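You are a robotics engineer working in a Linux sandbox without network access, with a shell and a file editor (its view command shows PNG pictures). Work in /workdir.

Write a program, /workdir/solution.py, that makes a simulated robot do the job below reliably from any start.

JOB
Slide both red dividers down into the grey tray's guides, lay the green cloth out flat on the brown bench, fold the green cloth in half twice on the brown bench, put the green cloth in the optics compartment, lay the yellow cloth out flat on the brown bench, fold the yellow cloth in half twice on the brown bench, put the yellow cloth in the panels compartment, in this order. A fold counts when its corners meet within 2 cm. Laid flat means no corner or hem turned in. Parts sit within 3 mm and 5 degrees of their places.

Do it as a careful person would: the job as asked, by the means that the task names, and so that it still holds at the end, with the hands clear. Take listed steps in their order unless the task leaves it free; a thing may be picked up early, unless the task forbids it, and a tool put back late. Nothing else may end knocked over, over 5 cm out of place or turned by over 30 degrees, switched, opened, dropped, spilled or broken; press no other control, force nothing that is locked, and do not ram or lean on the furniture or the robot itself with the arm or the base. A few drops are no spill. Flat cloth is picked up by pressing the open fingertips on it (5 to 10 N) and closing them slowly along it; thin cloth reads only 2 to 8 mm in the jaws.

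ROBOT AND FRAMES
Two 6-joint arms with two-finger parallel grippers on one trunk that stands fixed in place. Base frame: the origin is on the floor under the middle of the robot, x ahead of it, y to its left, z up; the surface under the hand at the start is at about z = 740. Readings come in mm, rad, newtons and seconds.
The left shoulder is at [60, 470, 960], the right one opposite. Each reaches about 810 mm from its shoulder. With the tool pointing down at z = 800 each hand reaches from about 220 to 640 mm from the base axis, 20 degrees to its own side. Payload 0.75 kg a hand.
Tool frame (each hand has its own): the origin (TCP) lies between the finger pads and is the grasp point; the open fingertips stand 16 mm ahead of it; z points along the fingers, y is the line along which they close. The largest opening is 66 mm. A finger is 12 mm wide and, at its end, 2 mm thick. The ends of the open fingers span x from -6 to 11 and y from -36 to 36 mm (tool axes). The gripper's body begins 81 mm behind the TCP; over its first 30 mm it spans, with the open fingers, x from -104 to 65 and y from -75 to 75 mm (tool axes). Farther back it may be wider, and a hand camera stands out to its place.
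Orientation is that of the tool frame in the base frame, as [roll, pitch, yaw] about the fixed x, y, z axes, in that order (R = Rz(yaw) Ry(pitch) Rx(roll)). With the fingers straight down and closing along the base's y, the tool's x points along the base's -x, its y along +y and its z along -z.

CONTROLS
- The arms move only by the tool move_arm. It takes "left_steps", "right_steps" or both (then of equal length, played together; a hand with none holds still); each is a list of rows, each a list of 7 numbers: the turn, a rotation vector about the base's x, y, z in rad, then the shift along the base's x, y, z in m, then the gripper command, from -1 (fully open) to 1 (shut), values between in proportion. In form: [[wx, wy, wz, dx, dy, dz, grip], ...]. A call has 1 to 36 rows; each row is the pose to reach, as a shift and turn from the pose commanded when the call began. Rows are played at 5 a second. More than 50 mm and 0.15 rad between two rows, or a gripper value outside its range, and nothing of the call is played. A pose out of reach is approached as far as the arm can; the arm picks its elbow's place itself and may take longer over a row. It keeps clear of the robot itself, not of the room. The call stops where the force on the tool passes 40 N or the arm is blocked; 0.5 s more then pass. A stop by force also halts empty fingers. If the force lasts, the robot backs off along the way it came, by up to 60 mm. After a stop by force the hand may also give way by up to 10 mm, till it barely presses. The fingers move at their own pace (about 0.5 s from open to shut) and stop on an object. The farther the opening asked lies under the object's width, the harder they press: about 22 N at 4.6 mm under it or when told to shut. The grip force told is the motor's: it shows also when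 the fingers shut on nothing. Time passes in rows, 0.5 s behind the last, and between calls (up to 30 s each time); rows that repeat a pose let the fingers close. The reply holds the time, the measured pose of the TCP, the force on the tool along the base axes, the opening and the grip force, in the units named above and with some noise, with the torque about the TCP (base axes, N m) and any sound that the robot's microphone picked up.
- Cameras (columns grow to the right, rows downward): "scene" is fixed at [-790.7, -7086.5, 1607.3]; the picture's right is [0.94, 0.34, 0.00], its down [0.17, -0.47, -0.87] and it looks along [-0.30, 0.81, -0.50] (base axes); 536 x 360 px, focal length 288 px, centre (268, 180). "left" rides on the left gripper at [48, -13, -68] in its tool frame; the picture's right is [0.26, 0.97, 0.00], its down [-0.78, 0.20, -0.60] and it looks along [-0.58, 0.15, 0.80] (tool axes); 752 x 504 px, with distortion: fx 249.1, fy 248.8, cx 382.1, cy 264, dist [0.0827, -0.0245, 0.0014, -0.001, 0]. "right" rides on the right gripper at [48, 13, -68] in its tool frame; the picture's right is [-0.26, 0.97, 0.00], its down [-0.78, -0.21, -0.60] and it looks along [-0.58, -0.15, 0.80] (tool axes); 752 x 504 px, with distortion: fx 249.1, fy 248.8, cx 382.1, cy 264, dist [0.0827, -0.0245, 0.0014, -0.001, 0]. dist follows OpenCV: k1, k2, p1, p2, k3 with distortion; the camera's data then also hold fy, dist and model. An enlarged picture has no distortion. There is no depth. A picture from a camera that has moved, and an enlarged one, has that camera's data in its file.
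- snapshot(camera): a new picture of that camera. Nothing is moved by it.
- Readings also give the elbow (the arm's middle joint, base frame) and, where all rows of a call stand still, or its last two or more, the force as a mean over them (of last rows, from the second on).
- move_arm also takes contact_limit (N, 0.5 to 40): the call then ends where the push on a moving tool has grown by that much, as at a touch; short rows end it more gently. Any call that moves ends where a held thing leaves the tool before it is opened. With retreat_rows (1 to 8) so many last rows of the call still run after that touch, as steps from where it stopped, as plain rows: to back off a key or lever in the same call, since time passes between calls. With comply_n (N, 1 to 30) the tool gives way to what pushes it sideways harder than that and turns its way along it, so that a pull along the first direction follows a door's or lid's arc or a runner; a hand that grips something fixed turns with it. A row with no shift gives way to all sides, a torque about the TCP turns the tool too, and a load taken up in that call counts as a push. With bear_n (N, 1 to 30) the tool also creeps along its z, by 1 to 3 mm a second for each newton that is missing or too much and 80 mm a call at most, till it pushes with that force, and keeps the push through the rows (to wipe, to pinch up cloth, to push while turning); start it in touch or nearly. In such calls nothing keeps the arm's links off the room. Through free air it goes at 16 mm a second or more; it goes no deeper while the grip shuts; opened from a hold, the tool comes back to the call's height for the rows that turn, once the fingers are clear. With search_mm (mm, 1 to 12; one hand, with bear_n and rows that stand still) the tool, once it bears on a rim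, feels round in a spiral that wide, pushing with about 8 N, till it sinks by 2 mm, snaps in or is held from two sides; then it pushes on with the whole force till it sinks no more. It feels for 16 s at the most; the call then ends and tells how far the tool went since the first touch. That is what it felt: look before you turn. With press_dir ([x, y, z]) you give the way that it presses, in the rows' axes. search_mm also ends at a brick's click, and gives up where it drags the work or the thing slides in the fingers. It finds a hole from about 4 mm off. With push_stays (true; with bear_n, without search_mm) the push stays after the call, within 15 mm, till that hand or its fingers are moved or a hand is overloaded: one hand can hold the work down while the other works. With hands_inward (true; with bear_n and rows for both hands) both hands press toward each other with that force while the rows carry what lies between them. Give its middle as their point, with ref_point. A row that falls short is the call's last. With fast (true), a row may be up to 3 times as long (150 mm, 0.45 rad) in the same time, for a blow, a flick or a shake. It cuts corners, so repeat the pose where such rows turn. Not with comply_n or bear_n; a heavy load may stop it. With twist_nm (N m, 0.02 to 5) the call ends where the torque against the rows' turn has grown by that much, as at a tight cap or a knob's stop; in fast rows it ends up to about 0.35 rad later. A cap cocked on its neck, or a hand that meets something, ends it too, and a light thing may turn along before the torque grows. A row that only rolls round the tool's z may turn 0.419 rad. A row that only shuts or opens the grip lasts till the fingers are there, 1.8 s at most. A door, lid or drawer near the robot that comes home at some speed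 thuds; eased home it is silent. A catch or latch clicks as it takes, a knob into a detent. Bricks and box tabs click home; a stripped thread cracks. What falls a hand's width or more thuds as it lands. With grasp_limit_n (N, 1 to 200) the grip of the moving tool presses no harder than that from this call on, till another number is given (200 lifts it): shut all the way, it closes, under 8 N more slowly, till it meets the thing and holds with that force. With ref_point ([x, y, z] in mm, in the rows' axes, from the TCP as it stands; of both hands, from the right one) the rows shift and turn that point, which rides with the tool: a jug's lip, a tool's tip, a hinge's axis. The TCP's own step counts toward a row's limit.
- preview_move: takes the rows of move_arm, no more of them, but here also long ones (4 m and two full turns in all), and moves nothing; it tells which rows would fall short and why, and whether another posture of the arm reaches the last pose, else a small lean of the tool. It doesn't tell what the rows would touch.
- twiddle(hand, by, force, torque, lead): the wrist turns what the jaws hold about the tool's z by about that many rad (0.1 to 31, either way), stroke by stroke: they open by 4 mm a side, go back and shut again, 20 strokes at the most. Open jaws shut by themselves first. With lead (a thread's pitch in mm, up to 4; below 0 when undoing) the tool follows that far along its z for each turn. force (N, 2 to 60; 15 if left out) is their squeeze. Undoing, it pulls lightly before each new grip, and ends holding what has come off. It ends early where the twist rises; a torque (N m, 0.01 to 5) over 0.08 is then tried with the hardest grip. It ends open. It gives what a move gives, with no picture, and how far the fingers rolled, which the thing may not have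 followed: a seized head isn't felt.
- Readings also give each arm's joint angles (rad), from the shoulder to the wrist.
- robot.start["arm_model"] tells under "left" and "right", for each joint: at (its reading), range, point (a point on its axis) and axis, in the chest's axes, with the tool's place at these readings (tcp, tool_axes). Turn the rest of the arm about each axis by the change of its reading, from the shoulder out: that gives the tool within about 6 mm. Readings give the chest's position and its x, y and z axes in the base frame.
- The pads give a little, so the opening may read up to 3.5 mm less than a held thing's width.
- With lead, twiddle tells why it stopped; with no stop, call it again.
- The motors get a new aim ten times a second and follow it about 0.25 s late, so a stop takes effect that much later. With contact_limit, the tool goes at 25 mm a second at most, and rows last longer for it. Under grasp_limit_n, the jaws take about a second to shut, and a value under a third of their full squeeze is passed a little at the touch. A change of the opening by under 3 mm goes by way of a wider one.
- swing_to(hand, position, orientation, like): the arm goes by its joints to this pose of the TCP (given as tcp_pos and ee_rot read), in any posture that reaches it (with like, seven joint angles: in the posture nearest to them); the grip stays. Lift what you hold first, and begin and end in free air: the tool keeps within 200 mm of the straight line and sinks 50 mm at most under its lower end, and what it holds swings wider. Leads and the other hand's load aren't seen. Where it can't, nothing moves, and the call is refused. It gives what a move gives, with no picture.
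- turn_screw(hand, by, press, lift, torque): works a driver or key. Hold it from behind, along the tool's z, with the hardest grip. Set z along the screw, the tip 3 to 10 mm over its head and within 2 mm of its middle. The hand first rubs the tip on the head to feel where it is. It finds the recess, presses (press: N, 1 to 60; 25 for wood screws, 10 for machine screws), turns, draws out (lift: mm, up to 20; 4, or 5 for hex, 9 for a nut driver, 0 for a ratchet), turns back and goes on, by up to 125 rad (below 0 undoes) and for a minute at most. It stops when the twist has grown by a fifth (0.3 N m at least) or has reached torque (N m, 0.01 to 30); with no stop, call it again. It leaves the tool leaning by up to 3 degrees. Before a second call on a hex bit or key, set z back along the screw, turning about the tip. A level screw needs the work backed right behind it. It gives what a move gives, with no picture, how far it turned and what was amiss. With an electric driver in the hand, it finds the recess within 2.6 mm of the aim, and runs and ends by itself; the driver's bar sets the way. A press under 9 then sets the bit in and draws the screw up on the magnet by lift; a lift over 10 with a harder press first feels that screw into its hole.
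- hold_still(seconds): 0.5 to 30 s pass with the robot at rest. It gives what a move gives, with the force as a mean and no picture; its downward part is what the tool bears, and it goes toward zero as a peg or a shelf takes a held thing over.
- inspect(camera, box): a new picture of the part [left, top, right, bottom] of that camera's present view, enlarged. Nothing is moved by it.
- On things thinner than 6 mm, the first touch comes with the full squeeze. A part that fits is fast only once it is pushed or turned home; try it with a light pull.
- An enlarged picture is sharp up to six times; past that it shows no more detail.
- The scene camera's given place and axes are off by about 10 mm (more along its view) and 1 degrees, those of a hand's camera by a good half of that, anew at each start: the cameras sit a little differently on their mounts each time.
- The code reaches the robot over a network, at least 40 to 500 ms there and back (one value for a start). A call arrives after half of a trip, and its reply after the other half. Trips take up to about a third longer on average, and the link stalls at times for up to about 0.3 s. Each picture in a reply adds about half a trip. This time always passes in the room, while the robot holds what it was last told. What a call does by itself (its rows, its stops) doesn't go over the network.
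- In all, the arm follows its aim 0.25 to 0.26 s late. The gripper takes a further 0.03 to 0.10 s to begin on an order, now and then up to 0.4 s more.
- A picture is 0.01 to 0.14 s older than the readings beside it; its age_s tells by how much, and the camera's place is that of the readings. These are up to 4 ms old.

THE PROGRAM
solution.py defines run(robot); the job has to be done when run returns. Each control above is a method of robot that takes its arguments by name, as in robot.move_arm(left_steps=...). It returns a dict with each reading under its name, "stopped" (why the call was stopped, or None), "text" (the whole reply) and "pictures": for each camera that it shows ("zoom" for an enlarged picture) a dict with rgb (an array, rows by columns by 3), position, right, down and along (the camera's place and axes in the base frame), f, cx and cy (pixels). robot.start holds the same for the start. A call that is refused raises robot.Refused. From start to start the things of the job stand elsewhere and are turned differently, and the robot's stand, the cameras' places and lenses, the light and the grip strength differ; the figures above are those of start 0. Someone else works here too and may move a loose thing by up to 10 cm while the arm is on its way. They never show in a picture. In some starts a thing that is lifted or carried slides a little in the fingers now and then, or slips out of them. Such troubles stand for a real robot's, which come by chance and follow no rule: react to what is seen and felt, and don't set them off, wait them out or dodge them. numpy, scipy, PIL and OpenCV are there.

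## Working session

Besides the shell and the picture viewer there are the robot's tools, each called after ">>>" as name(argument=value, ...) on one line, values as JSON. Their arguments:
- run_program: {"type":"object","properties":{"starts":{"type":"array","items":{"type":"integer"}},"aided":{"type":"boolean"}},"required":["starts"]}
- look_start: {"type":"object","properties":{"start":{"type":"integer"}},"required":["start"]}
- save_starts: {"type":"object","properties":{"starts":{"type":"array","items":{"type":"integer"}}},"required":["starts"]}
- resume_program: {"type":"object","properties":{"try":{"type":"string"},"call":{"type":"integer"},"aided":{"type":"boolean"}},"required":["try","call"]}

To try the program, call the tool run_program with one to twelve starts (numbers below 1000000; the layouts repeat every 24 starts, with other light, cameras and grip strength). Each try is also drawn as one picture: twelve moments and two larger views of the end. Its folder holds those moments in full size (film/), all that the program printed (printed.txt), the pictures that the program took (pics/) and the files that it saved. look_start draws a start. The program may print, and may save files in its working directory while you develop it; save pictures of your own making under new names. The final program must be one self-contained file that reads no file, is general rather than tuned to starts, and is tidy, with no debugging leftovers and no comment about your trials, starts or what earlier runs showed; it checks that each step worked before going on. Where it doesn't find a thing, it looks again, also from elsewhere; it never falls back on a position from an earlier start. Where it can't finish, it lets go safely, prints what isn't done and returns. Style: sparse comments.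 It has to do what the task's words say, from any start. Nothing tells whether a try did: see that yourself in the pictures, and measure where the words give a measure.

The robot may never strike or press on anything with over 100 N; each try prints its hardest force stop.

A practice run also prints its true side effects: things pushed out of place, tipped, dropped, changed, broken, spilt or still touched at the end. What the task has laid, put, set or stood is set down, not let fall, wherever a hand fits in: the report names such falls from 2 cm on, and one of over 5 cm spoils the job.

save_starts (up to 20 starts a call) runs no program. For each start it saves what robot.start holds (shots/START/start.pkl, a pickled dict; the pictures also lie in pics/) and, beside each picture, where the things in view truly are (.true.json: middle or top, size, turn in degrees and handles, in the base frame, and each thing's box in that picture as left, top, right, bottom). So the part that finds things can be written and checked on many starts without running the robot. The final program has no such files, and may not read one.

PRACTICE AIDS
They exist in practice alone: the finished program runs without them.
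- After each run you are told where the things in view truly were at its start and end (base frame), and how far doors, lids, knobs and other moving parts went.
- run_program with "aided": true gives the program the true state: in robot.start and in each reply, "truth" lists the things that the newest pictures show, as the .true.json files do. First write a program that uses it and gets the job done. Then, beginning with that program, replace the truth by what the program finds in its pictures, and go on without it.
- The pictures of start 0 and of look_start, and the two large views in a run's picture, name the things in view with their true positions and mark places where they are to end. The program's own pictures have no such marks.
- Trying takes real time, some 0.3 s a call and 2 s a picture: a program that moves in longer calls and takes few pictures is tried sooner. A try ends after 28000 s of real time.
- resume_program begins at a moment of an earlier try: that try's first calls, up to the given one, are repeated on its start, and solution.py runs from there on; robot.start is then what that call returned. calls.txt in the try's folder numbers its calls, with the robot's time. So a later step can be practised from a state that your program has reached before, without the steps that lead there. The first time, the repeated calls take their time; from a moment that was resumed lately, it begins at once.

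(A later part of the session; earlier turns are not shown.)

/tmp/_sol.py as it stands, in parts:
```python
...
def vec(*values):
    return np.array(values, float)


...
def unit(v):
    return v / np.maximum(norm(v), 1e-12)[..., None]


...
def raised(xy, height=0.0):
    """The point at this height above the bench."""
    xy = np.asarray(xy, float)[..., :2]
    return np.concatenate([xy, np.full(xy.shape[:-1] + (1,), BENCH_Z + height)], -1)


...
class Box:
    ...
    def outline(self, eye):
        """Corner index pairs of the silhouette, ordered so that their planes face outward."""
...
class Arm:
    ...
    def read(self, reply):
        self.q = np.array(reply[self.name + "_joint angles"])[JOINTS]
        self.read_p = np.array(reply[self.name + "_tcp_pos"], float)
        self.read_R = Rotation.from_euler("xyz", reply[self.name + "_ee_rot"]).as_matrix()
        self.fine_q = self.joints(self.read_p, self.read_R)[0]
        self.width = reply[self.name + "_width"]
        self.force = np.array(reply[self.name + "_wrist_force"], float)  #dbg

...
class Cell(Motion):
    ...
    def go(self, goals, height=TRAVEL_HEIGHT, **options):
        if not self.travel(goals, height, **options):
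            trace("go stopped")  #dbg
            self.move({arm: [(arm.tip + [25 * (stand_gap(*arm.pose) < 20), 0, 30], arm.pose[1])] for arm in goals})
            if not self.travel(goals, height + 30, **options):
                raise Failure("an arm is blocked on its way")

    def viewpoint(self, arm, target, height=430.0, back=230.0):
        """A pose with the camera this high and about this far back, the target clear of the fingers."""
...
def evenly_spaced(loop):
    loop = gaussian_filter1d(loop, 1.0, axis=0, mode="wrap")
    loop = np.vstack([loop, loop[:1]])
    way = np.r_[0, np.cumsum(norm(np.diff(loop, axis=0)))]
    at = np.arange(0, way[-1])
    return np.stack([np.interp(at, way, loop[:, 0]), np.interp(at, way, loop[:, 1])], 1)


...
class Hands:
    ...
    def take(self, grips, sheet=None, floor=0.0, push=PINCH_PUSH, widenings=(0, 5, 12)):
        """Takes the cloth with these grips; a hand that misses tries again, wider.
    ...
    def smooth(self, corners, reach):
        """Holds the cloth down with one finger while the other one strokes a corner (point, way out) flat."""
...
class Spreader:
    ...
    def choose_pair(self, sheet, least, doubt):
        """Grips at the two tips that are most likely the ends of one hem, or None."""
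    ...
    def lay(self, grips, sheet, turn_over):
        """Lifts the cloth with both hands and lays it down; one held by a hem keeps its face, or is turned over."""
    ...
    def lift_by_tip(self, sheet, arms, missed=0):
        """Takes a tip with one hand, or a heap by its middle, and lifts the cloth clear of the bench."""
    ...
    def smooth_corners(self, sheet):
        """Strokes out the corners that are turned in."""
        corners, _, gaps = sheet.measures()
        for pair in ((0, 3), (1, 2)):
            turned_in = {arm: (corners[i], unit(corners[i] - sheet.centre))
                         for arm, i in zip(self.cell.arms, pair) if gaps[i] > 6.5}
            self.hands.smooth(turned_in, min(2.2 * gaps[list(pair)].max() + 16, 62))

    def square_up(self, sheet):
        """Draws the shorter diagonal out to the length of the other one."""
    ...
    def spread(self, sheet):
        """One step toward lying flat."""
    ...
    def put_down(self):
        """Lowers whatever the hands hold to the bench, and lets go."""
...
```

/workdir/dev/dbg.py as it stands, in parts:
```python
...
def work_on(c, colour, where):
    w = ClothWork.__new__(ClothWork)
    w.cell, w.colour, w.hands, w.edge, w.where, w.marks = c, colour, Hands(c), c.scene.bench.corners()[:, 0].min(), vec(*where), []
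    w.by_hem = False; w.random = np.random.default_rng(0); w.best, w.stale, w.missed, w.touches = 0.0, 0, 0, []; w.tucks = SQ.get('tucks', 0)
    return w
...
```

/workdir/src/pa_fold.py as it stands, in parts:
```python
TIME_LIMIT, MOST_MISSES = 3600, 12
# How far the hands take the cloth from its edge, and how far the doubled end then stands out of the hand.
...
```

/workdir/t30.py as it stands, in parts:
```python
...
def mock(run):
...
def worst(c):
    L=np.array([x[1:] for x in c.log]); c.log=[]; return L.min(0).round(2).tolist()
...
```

```bash
cd /workdir && ls *.py; python - <<'E'
import ast,glob,difflib,os
for p in sorted(glob.glob('src/p*.py')):
    def u(p): return ast.unparse(ast.parse(open(p).read())).splitlines()
    a,b=u('dev/src_107/'+os.path.basename(p)),u(p)
    for l in difflib.unified_diff(a,b,lineterm='',n=0):
        if not l.startswith(('@@','---','+++')): print(os.path.basename(p)[:2],l[0],l[1:].strip()[:260])
E
```

```text
solution.py
t30.py
t31.py
t32.py
t33.py
t34.py
p0 - from scipy.ndimage import gaussian_filter1d, map_coordinates
p0 + from scipy.ndimage import gaussian_filter, gaussian_filter1d, map_coordinates
p6 - if self.cell.scene.tray.clearance(box.centre) > 0 or box.corners()[:, 2].min() > TRAY_FLOOR + GUIDE_HEIGHT + 5:
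p6 + above_guides = box.corners()[:, 2].min() > TRAY_FLOOR + GUIDE_HEIGHT + 5
p6 + if above_guides or self.cell.scene.tray.clearance(box.centre) > 0:
p7 - self.views, self.colour, self.plan = (views, colour, Plan(centre, reach, cell))
p7 + self.views, self.colour, self.height, self.plan = (views, colour, height, Plan(centre, reach, cell))
p7 - The top layer is the smooth face that the shadows of its edges part from the layers below.
p7 + The layers' edges show as dark lines; the top layer's corner is the outermost wedge that none of them crosses.
p7 - corners, view = (quadrangle(self.outline), self.views[index - 1])
p7 - outward = unit(unit(corners[index] - corners[[index - 1, index + 1]]).sum(0))
p7 - plan = Plan(corners[index] - 65 * outward, 65, 0.6)
p7 - pixels = view.project(raised(plan.xy, 3)).astype(np.float32)
p7 - shade = cv2.remap(np.log(view.rgb.sum(2, dtype=np.float32) + 20), pixels[..., 0], pixels[..., 1], cv2.INTER_CUBIC)
p7 - slope = np.hypot(*np.gradient(cv2.GaussianBlur(shade, (0, 0), 1.0), plan.cell))
p7 - cloth = plan.lookup(view, 3)(view.masks()[self.colour])
p7 - smooth = shrunk(cloth & (slope < max(0.025, 5 * np.median(slope[cloth]))), 4 / plan.cell)
p7 - if not smooth.any():
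p7 - return plan.cell * len(smooth)
p7 - outer, top = (xy[np.argmax(xy @ outward)] for xy in (plan.xy[shrunk(cloth, 4 / plan.cell)], plan.xy[blobs(smooth)[0]]))
p7 - return norm(outer - top - 2 * outward)
p7 + corners, view, height = (quadrangle(self.outline), self.views[index - 1], self.height + 1.6 / self.cover)
p7 + sides = unit(corners[index] - corners[[index - 1, index + 1]])
p7 + outward = unit(sides.sum(0))
p7 + plan = Plan(corners[index] - 45 * outward, 60, 0.6)
p7 + pixels = view.project(raised(plan.xy, height)).astype(np.float32)
p7 + brightness = np.log(view.rgb.sum(2, dtype=np.float32) + 20)
p7 + shade = cv2.remap(brightness, pixels[..., 0], pixels[..., 1], cv2.INTER_CUBIC)
p7 + cloth = plan.lookup(view, height)(view.masks()[self.colour])
p7 + blocked = np.float32(~cloth | dark_lines(shade, shrunk(cloth, 3)))
p7 + offsets = Plan((0, 0), 48, plan.cell).xy
p7 + wedge = np.float32((norm(offsets) <= 48) & (-offsets @ outward >= 0.81 * norm(offsets)))
p7 + free = plan.xy[cv2.filter2D(blocked, -1, wedge, borderType=cv2.BORDER_REPLICATE) < 3]
p7 + if not len(free):
p7 + return np.inf
p7 + top, tip = (xy[np.argmax(xy @ outward)] for xy in (free, self.outline))
p7 + return norm(np.maximum((self.outline[norm(self.outline - tip) < 20] - top) @ sides.T, 0)).max()
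p7 + 
p7 + def dark_lines(shade, mask):
p7 + """Where narrow shadows stand out from a picture's grain within a mask."""
p7 + if not mask.any():
p7 + return mask
p7 + wide, fine = (gaussian_filter(shade * mask, width) / (gaussian_filter(np.float32(mask), width) + 1e-06) for width in (4, 1.6))
p7 + dark = (wide - fine) * mask
p7 + return sum(blobs(dark > max(0.006, 5 * np.median(np.abs(dark[mask]))), 25), 0 * mask) > 0
p8 + way = ((9, 2, 20), (9 + sweep, 3 + rise, 20), (9 + sweep, 40, 20), (9 + sweep, 75, opening))
p8 - paths[arm] = [(*self.held_pose(arm, tip + far * outward + up * UP, *yaw_and_lean(R), wanted=0.3), width) for far, up, width in ((9, 2, 20), (9 + sweep, 3 + rise, 20), (9 + sweep, 40, 20), (9 + sweep, 75, opening))]
p8 + paths[arm] = [(*self.held_pose(arm, tip + far * outward + up * UP, *yaw_and_lean(R), wanted=0.3), width) for far, up, width in way]
p8 - """Trails the cloth that hangs from a finger over this spot, holds it there with the other hand, and draws away."""
p8 + """Trails the cloth that hangs from a finger over this spot, pins it with the other hand, and draws away."""
p8 - """Poses along (x, height, forward lean), with the hands turned to the front or moved off the tray if they must be."""
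p8 + """Poses along (x, height, forward lean), the hands turned to the front or moved off the tray if need be."""
p8 - if min((min(hands_gap(*poses.values()), self.tray_gap(*poses[self.cell.right]) + 4) for poses in steps)) > 10:
p8 + if all((hands_gap(*poses.values()) > 10 and self.tray_gap(*poses[self.cell.right]) > 6 for poses in steps)):
p8 - steps = self.pair_way([(LIFTED_X, 300, 0.4), (505, 300, 0.45), (628, 300, 0.5), (628, 300, 0.5), (540, 217, 0.5), (451, 133, 0.5), (near + 70, 50, 0.4), (near + 22, 16, 0.15), (near, 10, 0)], y, yaws)
p8 + way = [(LIFTED_X, 300, 0.4), (505, 300, 0.45), (628, 300, 0.5), (628, 300, 0.5), (540, 217, 0.5), (451, 133, 0.5), (near + 70, 50, 0.4), (near + 22, 16, 0.15), (near, 10, 0)]
p8 + steps = self.pair_way(way, y, yaws)
p8 - steps = self.pair_way([(edge - 28, 300, -0.4), (edge - 20, 165, -0.5), (edge + 45, 85, -0.5), (edge + 130, 38, -0.35), (far - 30, 16, -0.1), (far, 11, 0)], y, yaws)
p8 - self.move_pair(steps, step=26, rest=1)
p8 + way = [(edge - 28, 300, -0.4), (edge - 20, 165, -0.5), (edge + 45, 85, -0.5), (edge + 130, 38, -0.35), (far - 30, 16, -0.1), (far, 11, 0)]
p8 + self.move_pair(self.pair_way(way, y, yaws), step=26, rest=1)
p9 - for arm, grip in product(arms, heap + grips if missed > 1 or tray.clearance(sheet.centre) < 0 else grips + heap):
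p9 + heap_first = missed > 1 or tray.clearance(sheet.centre) < 0
p9 + for arm, grip in product(arms, heap + grips if heap_first else grips + heap):
p9 - inward = arm.shoulder[:2] + direction(arm.bearing(arm.tip)) * np.clip(norm((arm.tip - arm.shoulder)[:2]), 330, 560)
p9 + reach = np.clip(norm((arm.tip - arm.shoulder)[:2]), 330, 560)
p9 + inward = arm.shoulder[:2] + reach * direction(arm.bearing(arm.tip))
p9 - top, room = (raised(start, 365), np.inf if arm is cell.left else start[1] - cell.scene.tray.corners()[:, 1].max() - 50)
p9 - cell.move({arm: [hands.held_pose(arm, raised(arm.tip, 365), arm.bearing(arm.tip)), hands.held_pose(arm, top, arm.bearing(top))], cell.other(arm): [(*cell.viewpoint(cell.other(arm), raised(start, 110), height=300, back=350), MAX_OPENING)]}, step=30, rest=3)
p9 + room = np.inf if arm is cell.left else start[1] - cell.scene.tray.corners()[:, 1].max() - 50
p9 + watcher = cell.other(arm)
p9 + cell.move({arm: [hands.held_pose(arm, raised(xy, 365), arm.bearing(xy)) for xy in (arm.tip, start)], watcher: [(*cell.viewpoint(watcher, raised(start, 110), height=300, back=350), MAX_OPENING)]}, step=30, rest=3)
p9 - length = np.clip(hang_length(cell.snap(cell.other(arm)), self.colour, arm.tip), 170, 360)
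p9 + length = np.clip(hang_length(cell.snap(watcher), self.colour, arm.tip), 170, 360)
p9 - room = np.min([zone.clearance(grid) for zone in zones] + [norm(grid - other_cloth) - 90, -cell.scene.bench.clearance(grid)], 0)
p9 + room = np.min([*(zone.clearance(grid) for zone in zones), norm(grid - other_cloth) - 90, -cell.scene.bench.clearance(grid)], 0)
p9 - """A corner that stays turned in however often the cloth is laid anew is caught in itself, and is put up with."""
p9 + """A corner that stays turned in however often the cloth is laid is caught in itself, and is put up with."""
p9 - self.hands.smooth({arm: (corners[i], unit(corners[i] - sheet.centre)) for arm, i in zip(self.cell.arms, pair) if gaps[i] > 6.5}, min(2.2 * gaps[list(pair)].max() + 16, 62))
p9 + turned_in = {arm: (corners[i], unit(corners[i] - sheet.centre)) for arm, i in zip(self.cell.arms, pair) if gaps[i] > 6.5}
p9 + self.hands.smooth(turned_in, min(2.2 * gaps[list(pair)].max() + 16, 62))
p9 - if sheet.cover > 0.33 or (self.marks and norm(sheet.outline - sheet.centre).max() > 115):
p9 + drawn_out = self.marks and norm(sheet.outline - sheet.centre).max() > 115
p9 + if self.missed % 4 < 3 and (sheet.cover > 0.33 or drawn_out):
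p9 + heights = {arm: 54 if cell.scene.tray.clearance(arm.tip) < 25 else 14 for arm in holding}
p9 - cell.move({arm: [hands.held_pose(arm, tip, *yaw_and_lean(arm.pose[1])) for tip in (arm.tip + shift, raised(arm.tip + shift, 14 + 40 * (cell.scene.tray.clearance(arm.tip) < 25)))] for arm in holding}, step=22)
p9 + cell.move({arm: [hands.held_pose(arm, tip, *yaw_and_lean(arm.pose[1])) for tip in (arm.tip + shift, raised(arm.tip + shift, height))] for arm, height in heights.items()}, step=22)
pa - TIME_LIMIT, MOST_MISSES = (3600, 8)
pa - RIDGE_INSET, END_DEPTH, PACK_INSET, END_OVERHANG = (14.0, 26.0, 15.0, 17.0)
pa + TIME_LIMIT, MOST_MISSES = (3600, 12)
pa + RIDGE_INSET, END_DEPTH, PACK_INSET, END_OVERHANG = (14.0, 26.0, 15.0, 14.0)
pa + FOLD_LIMITS = {1: ([5.5, 12.5, 5.5, 12.5], [20, 13.5, 13.5, 20], [11.5, 13.5]), 2: (11.5, [19, 13.5, 19, 19], [16.0])}
pa - most_excess, most_gaps = (([5.5, 12.5, 5.5, 12.5], [20, 13.5, 13.5, 20]), (11.5, [19, 13.5, 19, 19]))[folds - 1]
pa + most_excess, most_gaps, most_recess = FOLD_LIMITS[folds]
pa - return flaws.max() < slack and max(map(sheet.recess, range(1, 4 - folds))) < 7 + 4.5 * folds + slack
pa + return flaws.max() < slack and all((sheet.recess(i) < most + slack for i, most in enumerate(most_recess, 1)))
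pa - """Lifts the cloth by the middles of its side hems, so that it hangs doubled, and draws it over the bench's edge."""
pa + """Lifts the cloth by its side hems' middles, so that it hangs doubled, and draws it over the bench's edge."""
pa - end, other_end = (near + 52 * unit(far - near) for near, far in ((near_right, far_right), (near_left, far_left)))
pa + end, other_end = (near_right + 52 * unit(far_right - near_right), near_left + 48.5 * unit(far_left - near_left))
pa - way, askew = (direction(diagonal - 0.05 * compartment), direction(diagonal - 0.22 * compartment))
pa + way, askew = (direction(diagonal - 0.05 * compartment), direction(diagonal - 0.08 - 0.18 * compartment))
pa - return inside.all() and abs(4 * sheet.cover - 1) < 0.2 and (max(sheet.measures()[2][1], sheet.recess(1) - 6) < 18 + self.leeway)
pa + return inside.all() and abs(4 * sheet.cover - 1) < 0.2 and (max(sheet.measures()[2][1], sheet.recess(1)) < 17.5 + self.leeway)
```

```bash
cd /workdir && cat t30.py | head -60; echo ------; cat t33.py | head -50; ls runs | tail -14; d=$(ls -d runs/107*start75* | head -1); ls $d; cat $d/printed.txt | head; tail -5 $d/calls.txt | cut -c1-200
```

```text
import os,pickle,glob,sys
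os.environ['TRACE']='/dev/null'
import solution as S
from solution import *
S._rec=lambda *a: None
class Rb: start=pickle.load(open('shots/0/start.pkl','rb'))
def mock(run):
    c=Cell(Rb); arms,boxes,_=pickle.load(open(run+'/state.pkl','rb'))
    for a in c.arms: a.errors=arms[a.name][0]
    c.scene=Scene.__new__(Scene); c.scene.bench,c.scene.tray=[Box(*b) for b in boxes]
    c.log=[]
    def send(tracks,**o):
        for a,t in tracks.items():
            for r in t:
                q,sp=a.joints(r[0],r[1]); c.log.append((a.name,sp,np.minimum(q-a.limits[:,0],a.limits[:,1]-q).min(),q[4]))
            a.read_p,a.read_R,a.opening,a.push=t[-1]; a.q=a.fine_q=a.joints(a.read_p,a.read_R)[0]; a.width=max(a.opening,2.0)
        return True
    c.send=send
    return c
def worst(c):
    L=np.array([x[1:] for x in c.log]); c.log=[]; return L.min(0).round(2).tolist()
if __name__=='__main__':
  for run in sorted(glob.glob('runs/106_*')):
    c=mock(run); w=work_on(c,'green',(415,0)); h=w.hands; out=[run[-2:],int(w.edge),int(c.scene.tray.centre[1])]
    for arm in c.arms:
        try:
            c.go({a:(*c.viewpoint(a,raised((400,50))),66) for a in c.arms}); c.log=[]
            c.go({arm: survey_pose(arm, 520, 330, BENCH_Z + 360, 0, 0.9)})
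            w.where=vec(w.edge/2+250,40); h.pull_off(arm,w.where); out.append(worst(c)); w.put_down()
        except Failure as f: out.append(str(f))
    for corner in ((460,-16),(475,-5),(490,10),(420,-45)):
        o=unit(vec(1,-1)); p=h.plan({c.right:Grip(vec(*corner)-15*o,across(o),42,3.5)})
        out.append(p and (int(np.degrees(yaw_and_lean(p[1][c.right][1])[0])),round(float(norm(yaw_and_lean(p[1][c.right][1])[1])),2)))
    print(*out)
------
from t30 import *
# control_rows sanity and a dry run of both folds and the stow with a made-up sheet
rows=control_rows([(vec(0,0,0),np.eye(3)),(vec(10,0,0),rot_z(.1)),(vec(20,0,0),rot_z(.26)),(vec(20,0,0),rot_z(.26))],[66,33,0],None); print(np.round(rows,3), type(rows[0][0]))
class Sh:
    def __init__(s,x0,x1,y0,y1):
        s.outline=evenly_spaced(np.vstack([np.linspace(a,b,200) for a,b in zip([(x1,y1),(x0,y1),(x0,y0),(x1,y0)],[(x0,y1),(x0,y0),(x1,y0),(x1,y1)])])); s.d=0
    def motion_seen(s,views,xy,r,spread,shift=(0,0)): return (lambda p:p+np.array(shift)),0.5
class V: rgb=np.zeros((4,4,3),np.uint8)
S.trace_image=lambda *a:None
for run in sorted(glob.glob('runs/106_*')):
    c=mock(run); c.snap=lambda *a:V; c.look_into_tray=lambda:None; w=work_on(c,'green',(415,0)); out=[run[-2:],int(w.edge)]
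    try:
        c.go({a:(*c.viewpoint(a,raised((400,50))),66) for a in c.arms}); x,y=w.place
        w.first_fold(Sh(x-131,x+131,y-131,y+131)); out.append(worst(c)); x,y=w.where; out.append(I(w.where))
        c.go({a:(*c.viewpoint(a,raised((x,y))),66) for a in c.arms})
        sh=Sh(x-63,x+68,y-133,y+131); p=w.hands.grip_poses(c.left,scoop(vec(x-11,y-133),vec(0,-1),26,(1,0),(4.5,1.8)))[0]; out.append(yaw_and_lean(p[2])[1].round(2))
        w.second_fold(sh); out.append(worst(c)); x,y=w.where+5; out.append(I([x+66,y-66]))
        c.go({a:(*c.viewpoint(a,raised((x,y))),66) for a in c.arms})
        p=w.hands.grip_poses(c.right,Grip(vec(x+55,y-55),vec(.707,.707),42,3.5))[0]; out.append(int(np.degrees(yaw_and_lean(p[2])[0])))
        for k in (0,1):
            c.go({a:(*c.viewpoint(a,raised((x,y))),66) for a in c.arms}); w.stow(Sh(x-66,x+66,y-66,y+66),k); out.append(worst(c))
    except Failure as f: out.append(str(f))
    print(*out)
106_start67
106_start68
107_start72
107_start74
107_start75
107_start77
107_start79
107_start81
107_start83
107_start85
107_start86
107_start88
107_start90
107_start94
calls.txt
d_0030_box.jpg
d_0034_box.jpg
d_0036_box.jpg
d_0045_box.jpg
d_0049_box.jpg
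d_0051_box.jpg
d_0061_box.jpg
d_0069_sheet.jpg
d_0084_sheet.jpg
d_0087_sheet.jpg
d_0102_sheet.jpg
d_0125_sheet.jpg
d_0146_sheet.jpg
d_0156_sheet.jpg
d_0172_sheet.jpg
d_0182_hang.png
d_0189_sheet.jpg
d_0207_sheet.jpg
d_0210_sheet.jpg
d_0225_sheet.jpg
d_0245_sheet.jpg
d_0266_sheet.jpg
d_0285_sheet.jpg
d_0303_sheet.jpg
d_0321_sheet.jpg
d_0329_sheet.jpg
d_0345_sheet.jpg
d_0355_hang.png
d_0362_sheet.jpg
d_0380_sheet.jpg
film
film.png
out.txt
pics
printed.txt
rec.pkl
solution.py
state.pkl
377 926.0 s move_arm
378 928.8 s move_arm
379 933.6 s move_arm
380 934.1 s inspect
381 936.9 s move_arm
```

```bash
cd /workdir && cat dev/dbg.py | cut -c1-170; cat > t35.py <<'E'
from t30 import *
class V: rgb=np.zeros((4,4,3),np.uint8)
class Sh(Sheet):
    def __init__(s,x0,x1,y0,y1):
        s.outline=evenly_spaced(np.vstack([np.linspace(a,b,200) for a,b in zip([(x1,y1),(x0,y1),(x0,y0),(x1,y0)],[(x0,y1),(x0,y0),(x1,y0),(x1,y1)])])); s.centre=s.outline.mean(0); s.cover=(x1-x0)*(y1-y0)/262**2; s.points=s.outline; s.colour='green'
    def motion_seen(s,views,xy,r,spread,shift=(0,0)): return (lambda p:p+np.array(shift)),0.5
S.trace_image=lambda *a:None; S.hang_length=lambda *a:300
for run in sorted(glob.glob('runs/107_*'))[:3]:
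    c=mock(run); c.snap=lambda *a:V; c.look_into_tray=lambda:None; w=work_on(c,'green',(415,0)); out=[run[-2:],int(w.edge)]
    x,y=w.place
    for name,f in (('spread',lambda: w.spread(Sh(x-100,x+100,y-131,y+131))),('heap',lambda: w.spread(Sh(x-50,x+50,y-60,y+60))),
        ('lift',lambda:(w.lift_by_tip(Sh(x-50,x+50,y-60,y+60),c.arms,2),w.put_down())),
        ('pair',lambda:(w.hands.take(w.choose_pair(Sh(x-131,x+131,y-131,y+131),.1,0)),w.put_down())),
        ('turn',lambda:w.lay(w.choose_pair(Sh(x-131,x+131,y-131,y+131),.1,0),Sh(x-131,x+131,y-131,y+131),True)),
        ('smooth',lambda:w.hands.smooth({c.left:(vec(x+131,y+131),unit(vec(1,1)))},40)),
        ('sq',lambda:w.square_up(Sh(x-131,x+131,y-131,y+131))),('sc',lambda:w.smooth_corners(Sh(x-131,x+131,y-131,y+131)))):
        try:
            c.go({a:(*c.viewpoint(a,raised((400,50))),66) for a in c.arms}); w.marks=[]
            f(); out.append((name,worst(c) if c.log else None))
        except Failure as f: out.append((name,str(f)))
    print(*out)
E
sed -i "s/runs\/106_\*')):/runs\/107_*'))[:3]:/" t33.py; (timeout 200 python t33.py | cut -c1-250 | tail -4) & timeout 200 python t35.py | cut -c1-500; wait
```

```text
import pickle as _pk, time as _tm, os as _os
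np.set_printoptions(precision=2, suppress=True, linewidth=200)
_LOG = {"t": 0.0, "n": 0, "t0": _tm.time(), "pics": 0, "out": None, "truth": None}
def trace(*a):
    if _LOG["out"] is None: _LOG["out"] = open(_os.environ.get("TRACE", "out.txt"), "a")
    print(f"[{_LOG['t']:.0f}s c{_LOG['n']} r{_tm.time()-_LOG['t0']:.0f}]", *[round(float(x), 2) if isinstance(x, (float, np.floating)) else x for x in a], file=_LOG["out"
def _rec(*a):
    with open("rec.pkl", "ab") as f: _pk.dump(a, f)
def trace_call(steps, options):
    _rec("call", steps, options)
def trace_reply(m, reply):
    _LOG["t"] = reply["time_s"]; _LOG["n"] += 1
    _rec("reply", {k: v for k, v in reply.items() if k != "pictures"})
    if reply["stopped"]: trace("STOP", reply["stopped"][:110])
    for line in reply["text"].splitlines():
        if "sound" in line or "heard" in line or "short" in line or "reach" in line: trace("TEXT", line[:200])
def trace_view(view, reply, tag):
    _LOG["n"] += 1; _LOG["pics"] += 1; _LOG["truth"] = reply.get("truth")
    view.id = _LOG["n"]
    _rec("view", _LOG["n"], tag, view.arm.name, dict(K=view.K, dist=view.dist, told=view.told, p=view.p, R=view.R, q=view.arm.q, width=view.width, mount=view.arm.mount), 
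def truth(name):
    return [t for t in _LOG["truth"] or [] if t["name"] == name]
def trace_image(name, im):
    cv2.imwrite(f"d_{_LOG['n']:04d}_{name}.png", im)
def trace_box(view, *boxes):
    im = view.rgb[..., ::-1].copy()
    for box, col in zip(boxes[::-1], [(0, 255, 0), (255, 200, 0)]):
        c = box.corners()
        for i, j in box.outline(view.p):
            px = view.project(np.linspace(c[i], c[j], 20)); cv2.polylines(im, [np.rint(px * 16).astype(np.int32)], False, col, 1, cv2.LINE_AA, 4)
    cv2.imwrite(f"d_{_LOG['n']:04d}_box.jpg", im)
def true_cloth(colour):
    t = truth(colour + ' cloth')
    return (np.array(t[0]['own_corners']) + _LOG.get('off', 0), t[0]['lies_open'], t[0]['top_z']) if t else None
def trace_truth(tag, colour):
    t = true_cloth(colour)
    trace(tag, *([(t[0] - [0, 0, 740]).round().astype(int).tolist(), t[1], t[2] - 740] if t else ['no truth']))
def trace_cloth(work, tag):
    if not _LOG.get('aided'): return
    c = work.cell
    arms = [a for a in c.arms if a.opening == 0] or c.arms
    c.snap(arms[0])
    trace_truth(tag + ' ' + ' '.join(f"{a.name[0]}{(a.tip - [0, 0, 740]).round().astype(int).tolist()}w{a.width}" for a in arms), work.colour)
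def trace_sheet(work, sh):
    ims = []
    for v in sh.views:
        px = v.project(raised(sh.plan.xy, 2)).astype(np.float32)
        ims.append(cv2.remap(v.rgb[..., ::-1], px[..., 0], px[..., 1], cv2.INTER_LINEAR))
    im = np.max(ims, 0).copy()
    cv2.polylines(im, [np.rint(sh.plan.cells(sh.outline)).astype(np.int32)], True, (255, 255, 255), 1)
    for t in sh.tips()[:7]: cv2.circle(im, tuple(int(x) for x in sh.plan.cells(t.xy)), int(2 + 8 * t.trust), (0, 0, 255), 1)
    t = true_cloth(work.colour)
    if t:
        for p in t[0]: cv2.drawMarker(im, tuple(int(x) for x in sh.plan.cells(p)), (255, 0, 0), cv2.MARKER_CROSS, 7, 1)
    cx, cy = np.clip(sh.plan.cells(sh.centre).astype(int), 150, im.shape[0] - 150)
    cv2.imwrite(f"d_{_LOG['n']:04d}_sheet.jpg", np.rot90(im[cy - 150:cy + 150, cx - 150:cx + 150][::-1], 1))
    try:
        q = quadrangle(sh.outline)
        trace(f"look {work.colour} area {sh.cover:.3f} sure {sh.sure.mean():.2f} sides", sh.measures()[1].round(), 'gaps', norm(sh.outline[:, None] - q).min(0).round(1), 
    except Exception as e: trace('look', sh.cover, repr(e))
    trace_truth('   truth', work.colour)
def trace_start(robot, c):
    b = [t for t in robot.start.get('truth', []) if t['name'] == 'brown bench']
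    _LOG['aided'] = 'truth' in robot.start
    if b: _LOG['off'] = np.r_[c.scene.bench.centre[:2] - b[0]['top'][:2], 0]
    _pk.dump(({a.name: (a.errors, a.mount, a.told_mount) for a in c.arms}, [(b.centre, b.R, b.half) for b in (c.scene.bench, c.scene.tray)], _LOG.get('off')), open('state
class _Proxy:
    def __init__(s, robot, start): s.r, s.start = robot, start
    def __getattr__(s, k): return getattr(s.r, k)
def resumed(robot, base):
    st = int(base.split('start')[-1])
    c = Cell(_Proxy(robot, _pk.load(open(f'/workdir/shots/{st}/start.pkl', 'rb'))))
    arms, boxes, _LOG['off'] = _pk.load(open(f'/workdir/runs/{base}/state.pkl', 'rb'))
    _LOG['aided'] = True
    if _LOG['off'] is None: _LOG['off'] = 0
    for a in c.arms:
        a.errors, a.mount, a.told_mount = arms[a.name]; a.read(robot.start); a.aimed = a.fine_q
        a.opening = 0 if a.width < 14 else a.width
    c.scene = Scene.__new__(Scene); c.scene.bench, c.scene.tray = [Box(*b) for b in boxes]
    _pk.dump((arms, boxes, _LOG['off']), open('state.pkl', 'wb'))
    return c
def next_job():
    L = open('/workdir/dev/queue.txt').read().splitlines()
    open('/workdir/dev/queue.txt', 'w').write('\n'.join(L[1:]))
    return L[0]
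def result(*a):
    print(_os.path.basename(_os.getcwd()), *a, file=open('/workdir/dev/results.txt', 'a'), flush=True)

def I(a): return np.rint(a).astype(int).tolist()
def spread_of(colour):
    t = true_cloth(colour)
    if t is None: return 'no truth'
    p = t[0]; d = norm(p[:, None] - p)
    return f"max {d.max():.0f} pairs {np.sort(d[np.triu_indices(4, 1)])[:2].round()} open {t[1]} top {t[2] - 740}"

def trace_failure(f=None):
    import traceback, sys
    f = f or sys.exc_info()[1]
    trace("FAIL", f, '<', ' '.join(f"{x.name}" for x in traceback.extract_tb(f.__traceback__)[1:]))
def lay_variant(work, way, far, near): return way

def trace_miss(h, grips):
    for a in grips:
        if not h.holds(a): trace_image('miss', h.cell.snap(a).rgb[..., ::-1])
def work_on(c, colour, where):
    w = ClothWork.__new__(ClothWork)
    w.cell, w.colour, w.hands, w.edge, w.where, w.marks = c, colour, Hands(c), c.scene.bench.corners()[:, 0].min(), vec(*where), []
    w.by_hem = False; w.random = np.random.default_rng(0); w.best, w.stale, w.missed, w.touches = 0.0, 0, 0, []; w.tucks = SQ.get('tucks', 0)
    return w
def watch(c, arm, target, height=260, back=330):
    pose=c.viewpoint(arm, raised(target, 20), height=height, back=back); old=c.rest_pose
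    c.rest_pose=lambda a: pose if a is arm else old(a)
    def shot(tag, where=target, r=110):
        pts=np.vstack([raised(np.array(where)[:2]+r*direction(np.arange(8)*np.pi/4),z) for z in (0,50)])
        trace_image('w'+tag, c.snap(arm, pts).rgb[..., ::-1])
    return shot

def trace_watch(work, tag, r=130):
    if not _LOG.get('watch'): return
    c = work.cell; arm = c.left if c.left.opening else c.right; p = c.other(arm).tip
    pose = c.viewpoint(arm, p - 50 * UP, height=260, back=330)
    c.go({arm: pose}, rest=1)
    trace_image('w' + tag, c.snap(arm, np.vstack([raised(p[:2] + r * direction(np.arange(8) * np.pi / 4), z) for z in (0, p[2] - 740)])).rgb[..., ::-1])

def pairs_of(colour):
    t = true_cloth(colour)
    if t is None: return 'no truth'
    p = t[0]; o = np.argsort(-p[:, 1]); a, b = (p[sorted(k, key=lambda i: p[i, 2])] for k in (o[:2], o[2:]))
    return f"L{I(a[1] - a[0])} R{I(b[1] - b[0])}"

SQ = dict(inset=24, extra=6)
def flat_of(colour):
    t = true_cloth(colour)
    if t is None: return 'no truth'
    p = t[0]; return f"dt {norm(p[0] - p[2]) - norm(p[1] - p[3]):.0f} z {I(p[:, 2] - 740)} open {t[1]} top {t[2] - 740}"

def trace_close(work, sheet):
    c = work.cell; k = quadrangle(sheet.outline)[1]
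    trace_image('close', c.snap(c.left, ring(k + [20, -20], 60)).rgb[..., ::-1])

def trace_both(work, tag):
    if not _LOG.get('aided') or not SQ.get('pics', 1): return
    for a in work.cell.arms: trace_image(tag + a.name[0], work.cell.snap(a).rgb[..., ::-1])

def layers_of(colour):
    t = true_cloth(colour)
    if t is None: return 'no truth'
    p = t[0][np.argsort(t[0][:, 2])]; return f"{I(p - p[0] * [1, 1, 0] - [0, 0, 740])} planar {norm((p[:, None] - p)[..., :2]).max():.0f}"

DEADLINE = None
def trace_step():
    if DEADLINE and _tm.time() - _LOG["t0"] > DEADLINE: trace('RES out of time'); raise Failure('out of time')
 [ 0.    0.    0.26  0.02  0.    0.    1.  ]] <class 'float'>
72 280 [42.23, 0.25, 0.6] [362, 125] [0. 0.] [25.92, 0.12, 0.43] [438, -45] 119 [45.69, 0.22, 0.54] [45.69, 0.22, 0.52]
74 246 [43.47, 0.3, 0.66] [340, 113] [0. 0.] [32.15, 0.16, 0.49] [417, -43] 135 [48.5, 0.24, 0.62] [48.5, 0.24, 0.74]
75 231 [42.47, 0.31, 0.64] [340, 113] [0. 0.] [23.87, 0.11, 0.44] [417, -43] 135 [49.11, 0.26, 0.55] [49.11, 0.26, 0.78]
72 280 ('spread', [32.0, 0.18, 0.64]) ('heap', [35.37, 0.28, 0.53]) ('lift', [35.37, 0.29, 0.53]) ('pair', [70.85, 0.61, 0.42]) ('turn', [54.02, 0.28, 0.42]) ('smooth', [50.71, 0.35, 0.65]) ('sq', [60.01, 0.28, 0.7]) ('sc', [56.5, 0.4, 0.87])
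74 246 ('spread', [36.13, 0.24, 0.71]) ('heap', [30.94, 0.25, 0.62]) ('lift', [31.44, 0.4, 0.62]) ('pair', [73.98, 0.58, 0.47]) ('turn', [44.06, 0.27, 0.47]) ('smooth', [40.26, 0.34, 0.91]) ('sq', [66.11, 0.42, 0.68]) ('sc', [73.98, 0.55, 0.84])
75 231 ('spread', [42.47, 0.26, 0.85]) ('heap', [27.09, 0.28, 0.55]) ('lift', [27.09, 0.26, 0.55]) ('pair', [68.35, 0.61, 0.36]) ('turn', [50.1, 0.29, 0.36]) ('smooth', [46.35, 0.26, 0.96]) ('sq', [43.28, 0.34, 0.71]) ('sc', [68.35, 0.48, 0.86])
```

```bash
cd /workdir && grep -h "#dbg" src/*.py | sed 's/^ *//' | grep -v "^trace" | cut -c1-160; sed -i 's/^TIME_LIMIT, MOST_MISSES = 3600, 12/TIME_LIMIT, MOST_MISSES = 4500, 12/' src/pa_fold.py && cp -r src dev/src_108 && python dev/build.py --final && grep -n "TIME_LIMIT" solution.py; grep -n -i "trace\|dbg\|truth\|print(" solution.py; sed -n '/^class Cell/,/def play/p' solution.py | head -90
```

```text
self.force = np.array(reply[self.name + "_wrist_force"], float)  #dbg
[trace_box(view, *fitted.values()) for view in views]  #dbg
if folds: trace("RES undone", folds, spread_of(self.colour))  #dbg
built 2364 lines
2159:TIME_LIMIT, MOST_MISSES = 4500, 12
2190:        while self.cell.time < TIME_LIMIT:
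887:                print(failure)
2199:                            print(f"Not done: a corner of the {self.colour} cloth stays turned in.")
2362:        print(f"Not done: {', '.join(left_to_do)} ({failure}).")
class Cell(Motion):
    """The robot at its bench: looking, and getting about safely."""

    def __init__(self, robot):
        super().__init__(robot)
        self.scene = None

    def snap(self, arm, around=None):
        """A picture of the arm's camera; given points, only the part that holds them, enlarged."""
        box = None
        if around is not None:
            blank = View(self.robot.start["pictures"][arm.name], arm)
            blank.told = arm.read_p + arm.read_R @ arm.told_mount[0], arm.read_R @ arm.told_mount[1]
            blank.place()
            pixels, size = blank.project(around), np.array(blank.rgb.shape[1::-1])
            zoom = np.clip((size / np.ptp(pixels, axis=0)).min(), 1, 5)
            corner = np.clip((pixels.min(0) + pixels.max(0) - size / zoom) / 2, 0, size - size / zoom)
            box = [int(c) for c in np.r_[corner, corner + size / zoom]] if zoom > 1.3 else None
        reply = self.robot.inspect(camera=arm.name, box=box) if box else self.robot.snapshot(camera=arm.name)
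        if not box:
            arm.follow(reply["pictures"][arm.name])
        view = View(reply["pictures"]["zoom" if box else arm.name], arm)
        return view

    def survey(self):
        """Looks round from several postures and fits the scene and the arms' errors."""
        views = []
        for shift in (0.0, 0.3):
            for x, y, z, yaw, lean in SURVEY_POSES:
                self.move({arm: [survey_pose(arm, x, y, z, yaw - shift, lean)] for arm in self.arms}, rest=1)
                views += [self.snap(arm) for arm in self.arms]
            try:
                self.scene = Scene(self.arms, views)
            except Failure as failure:
                print(failure)
                continue
            if self.scene.misfit < 0.0015 and self.scene.support > 0.6:
                views = [view for i, view in enumerate(views[-2 * len(SURVEY_POSES):]) if i // 2 in OVERVIEWS]
                for view in views:
                    view.place()
                return views
        raise Failure("the bench and the tray couldn't be measured")

    def rest_pose(self, arm):
        tip = vec(330, 330 * arm.side, BENCH_Z + 240)
        return tip, tool_rotation(arm.bearing(tip))

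    def park(self, arm):
        if norm(arm.tip - self.rest_pose(arm)[0]) > 30:
            self.go({arm: self.rest_pose(arm)})

    def route(self, arm, tip, R, *opening, height=TRAVEL_HEIGHT):
        """Waypoints that rise to a safe height, cross, and come down to the pose."""
        here, now = arm.pose
        path, level = [], BENCH_Z + height
        if norm(tip[:2] - here[:2]) > 40 or norm(rotvec(R @ now.T)) > 0.5:
            if here[2] < level - 10:
                path.append((raised(here, height), now))
            if tip[2] < level - 10:
                path.append((raised(tip, height), R, *opening))
        return path + [(tip, R, *opening)]

    def travel(self, goals, height, **options):
        """Moves the hands together, or one after the other where their ways cross."""
        routes = {arm: self.route(arm, *goal, height=height) for arm, goal in goals.items()}
        plans = [routes] + [routes | {late: [late.pose] * len(routes[early]) + routes[late]}
                            for early, late in permutations(routes, 2)]
        for plan in plans[:-1]:
            with suppress(Failure):
                return self.move(plan, **options)
        return self.move(plans[-1], **options)

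    def go(self, goals, height=TRAVEL_HEIGHT, **options):
        if not self.travel(goals, height, **options):
            self.move({arm: [(arm.tip + [25 * (stand_gap(*arm.pose) < 20), 0, 30], arm.pose[1])] for arm in goals})
            if not self.travel(goals, height + 30, **options):
                raise Failure("an arm is blocked on its way")

    def viewpoint(self, arm, target, height=430.0, back=230.0):
        """A pose with the camera this high and about this far back, the target clear of the fingers."""
        sight = unit(vec(-0.27, 0.11 * arm.side, 0.96))
        for extra in range(0, 500, 20):
            way = direction(arm.bearing(target))
            eye = raised(target[:2] - way * (back + extra), height)
            pitch = np.arctan2(back + extra, eye[2] - target[2]) - np.arctan2(-sight[0], sight[2])
            R = tool_rotation(heading(way), pitch * way) @ rot(vec(np.arcsin(sight[1]), 0, 0))
            tip = eye + R @ (TIP - arm.mount[0])
            if arm.ease(tip, R) > 0.3:
                return tip, R
            if norm(eye[:2] - arm.shoulder[:2]) < 330:
```

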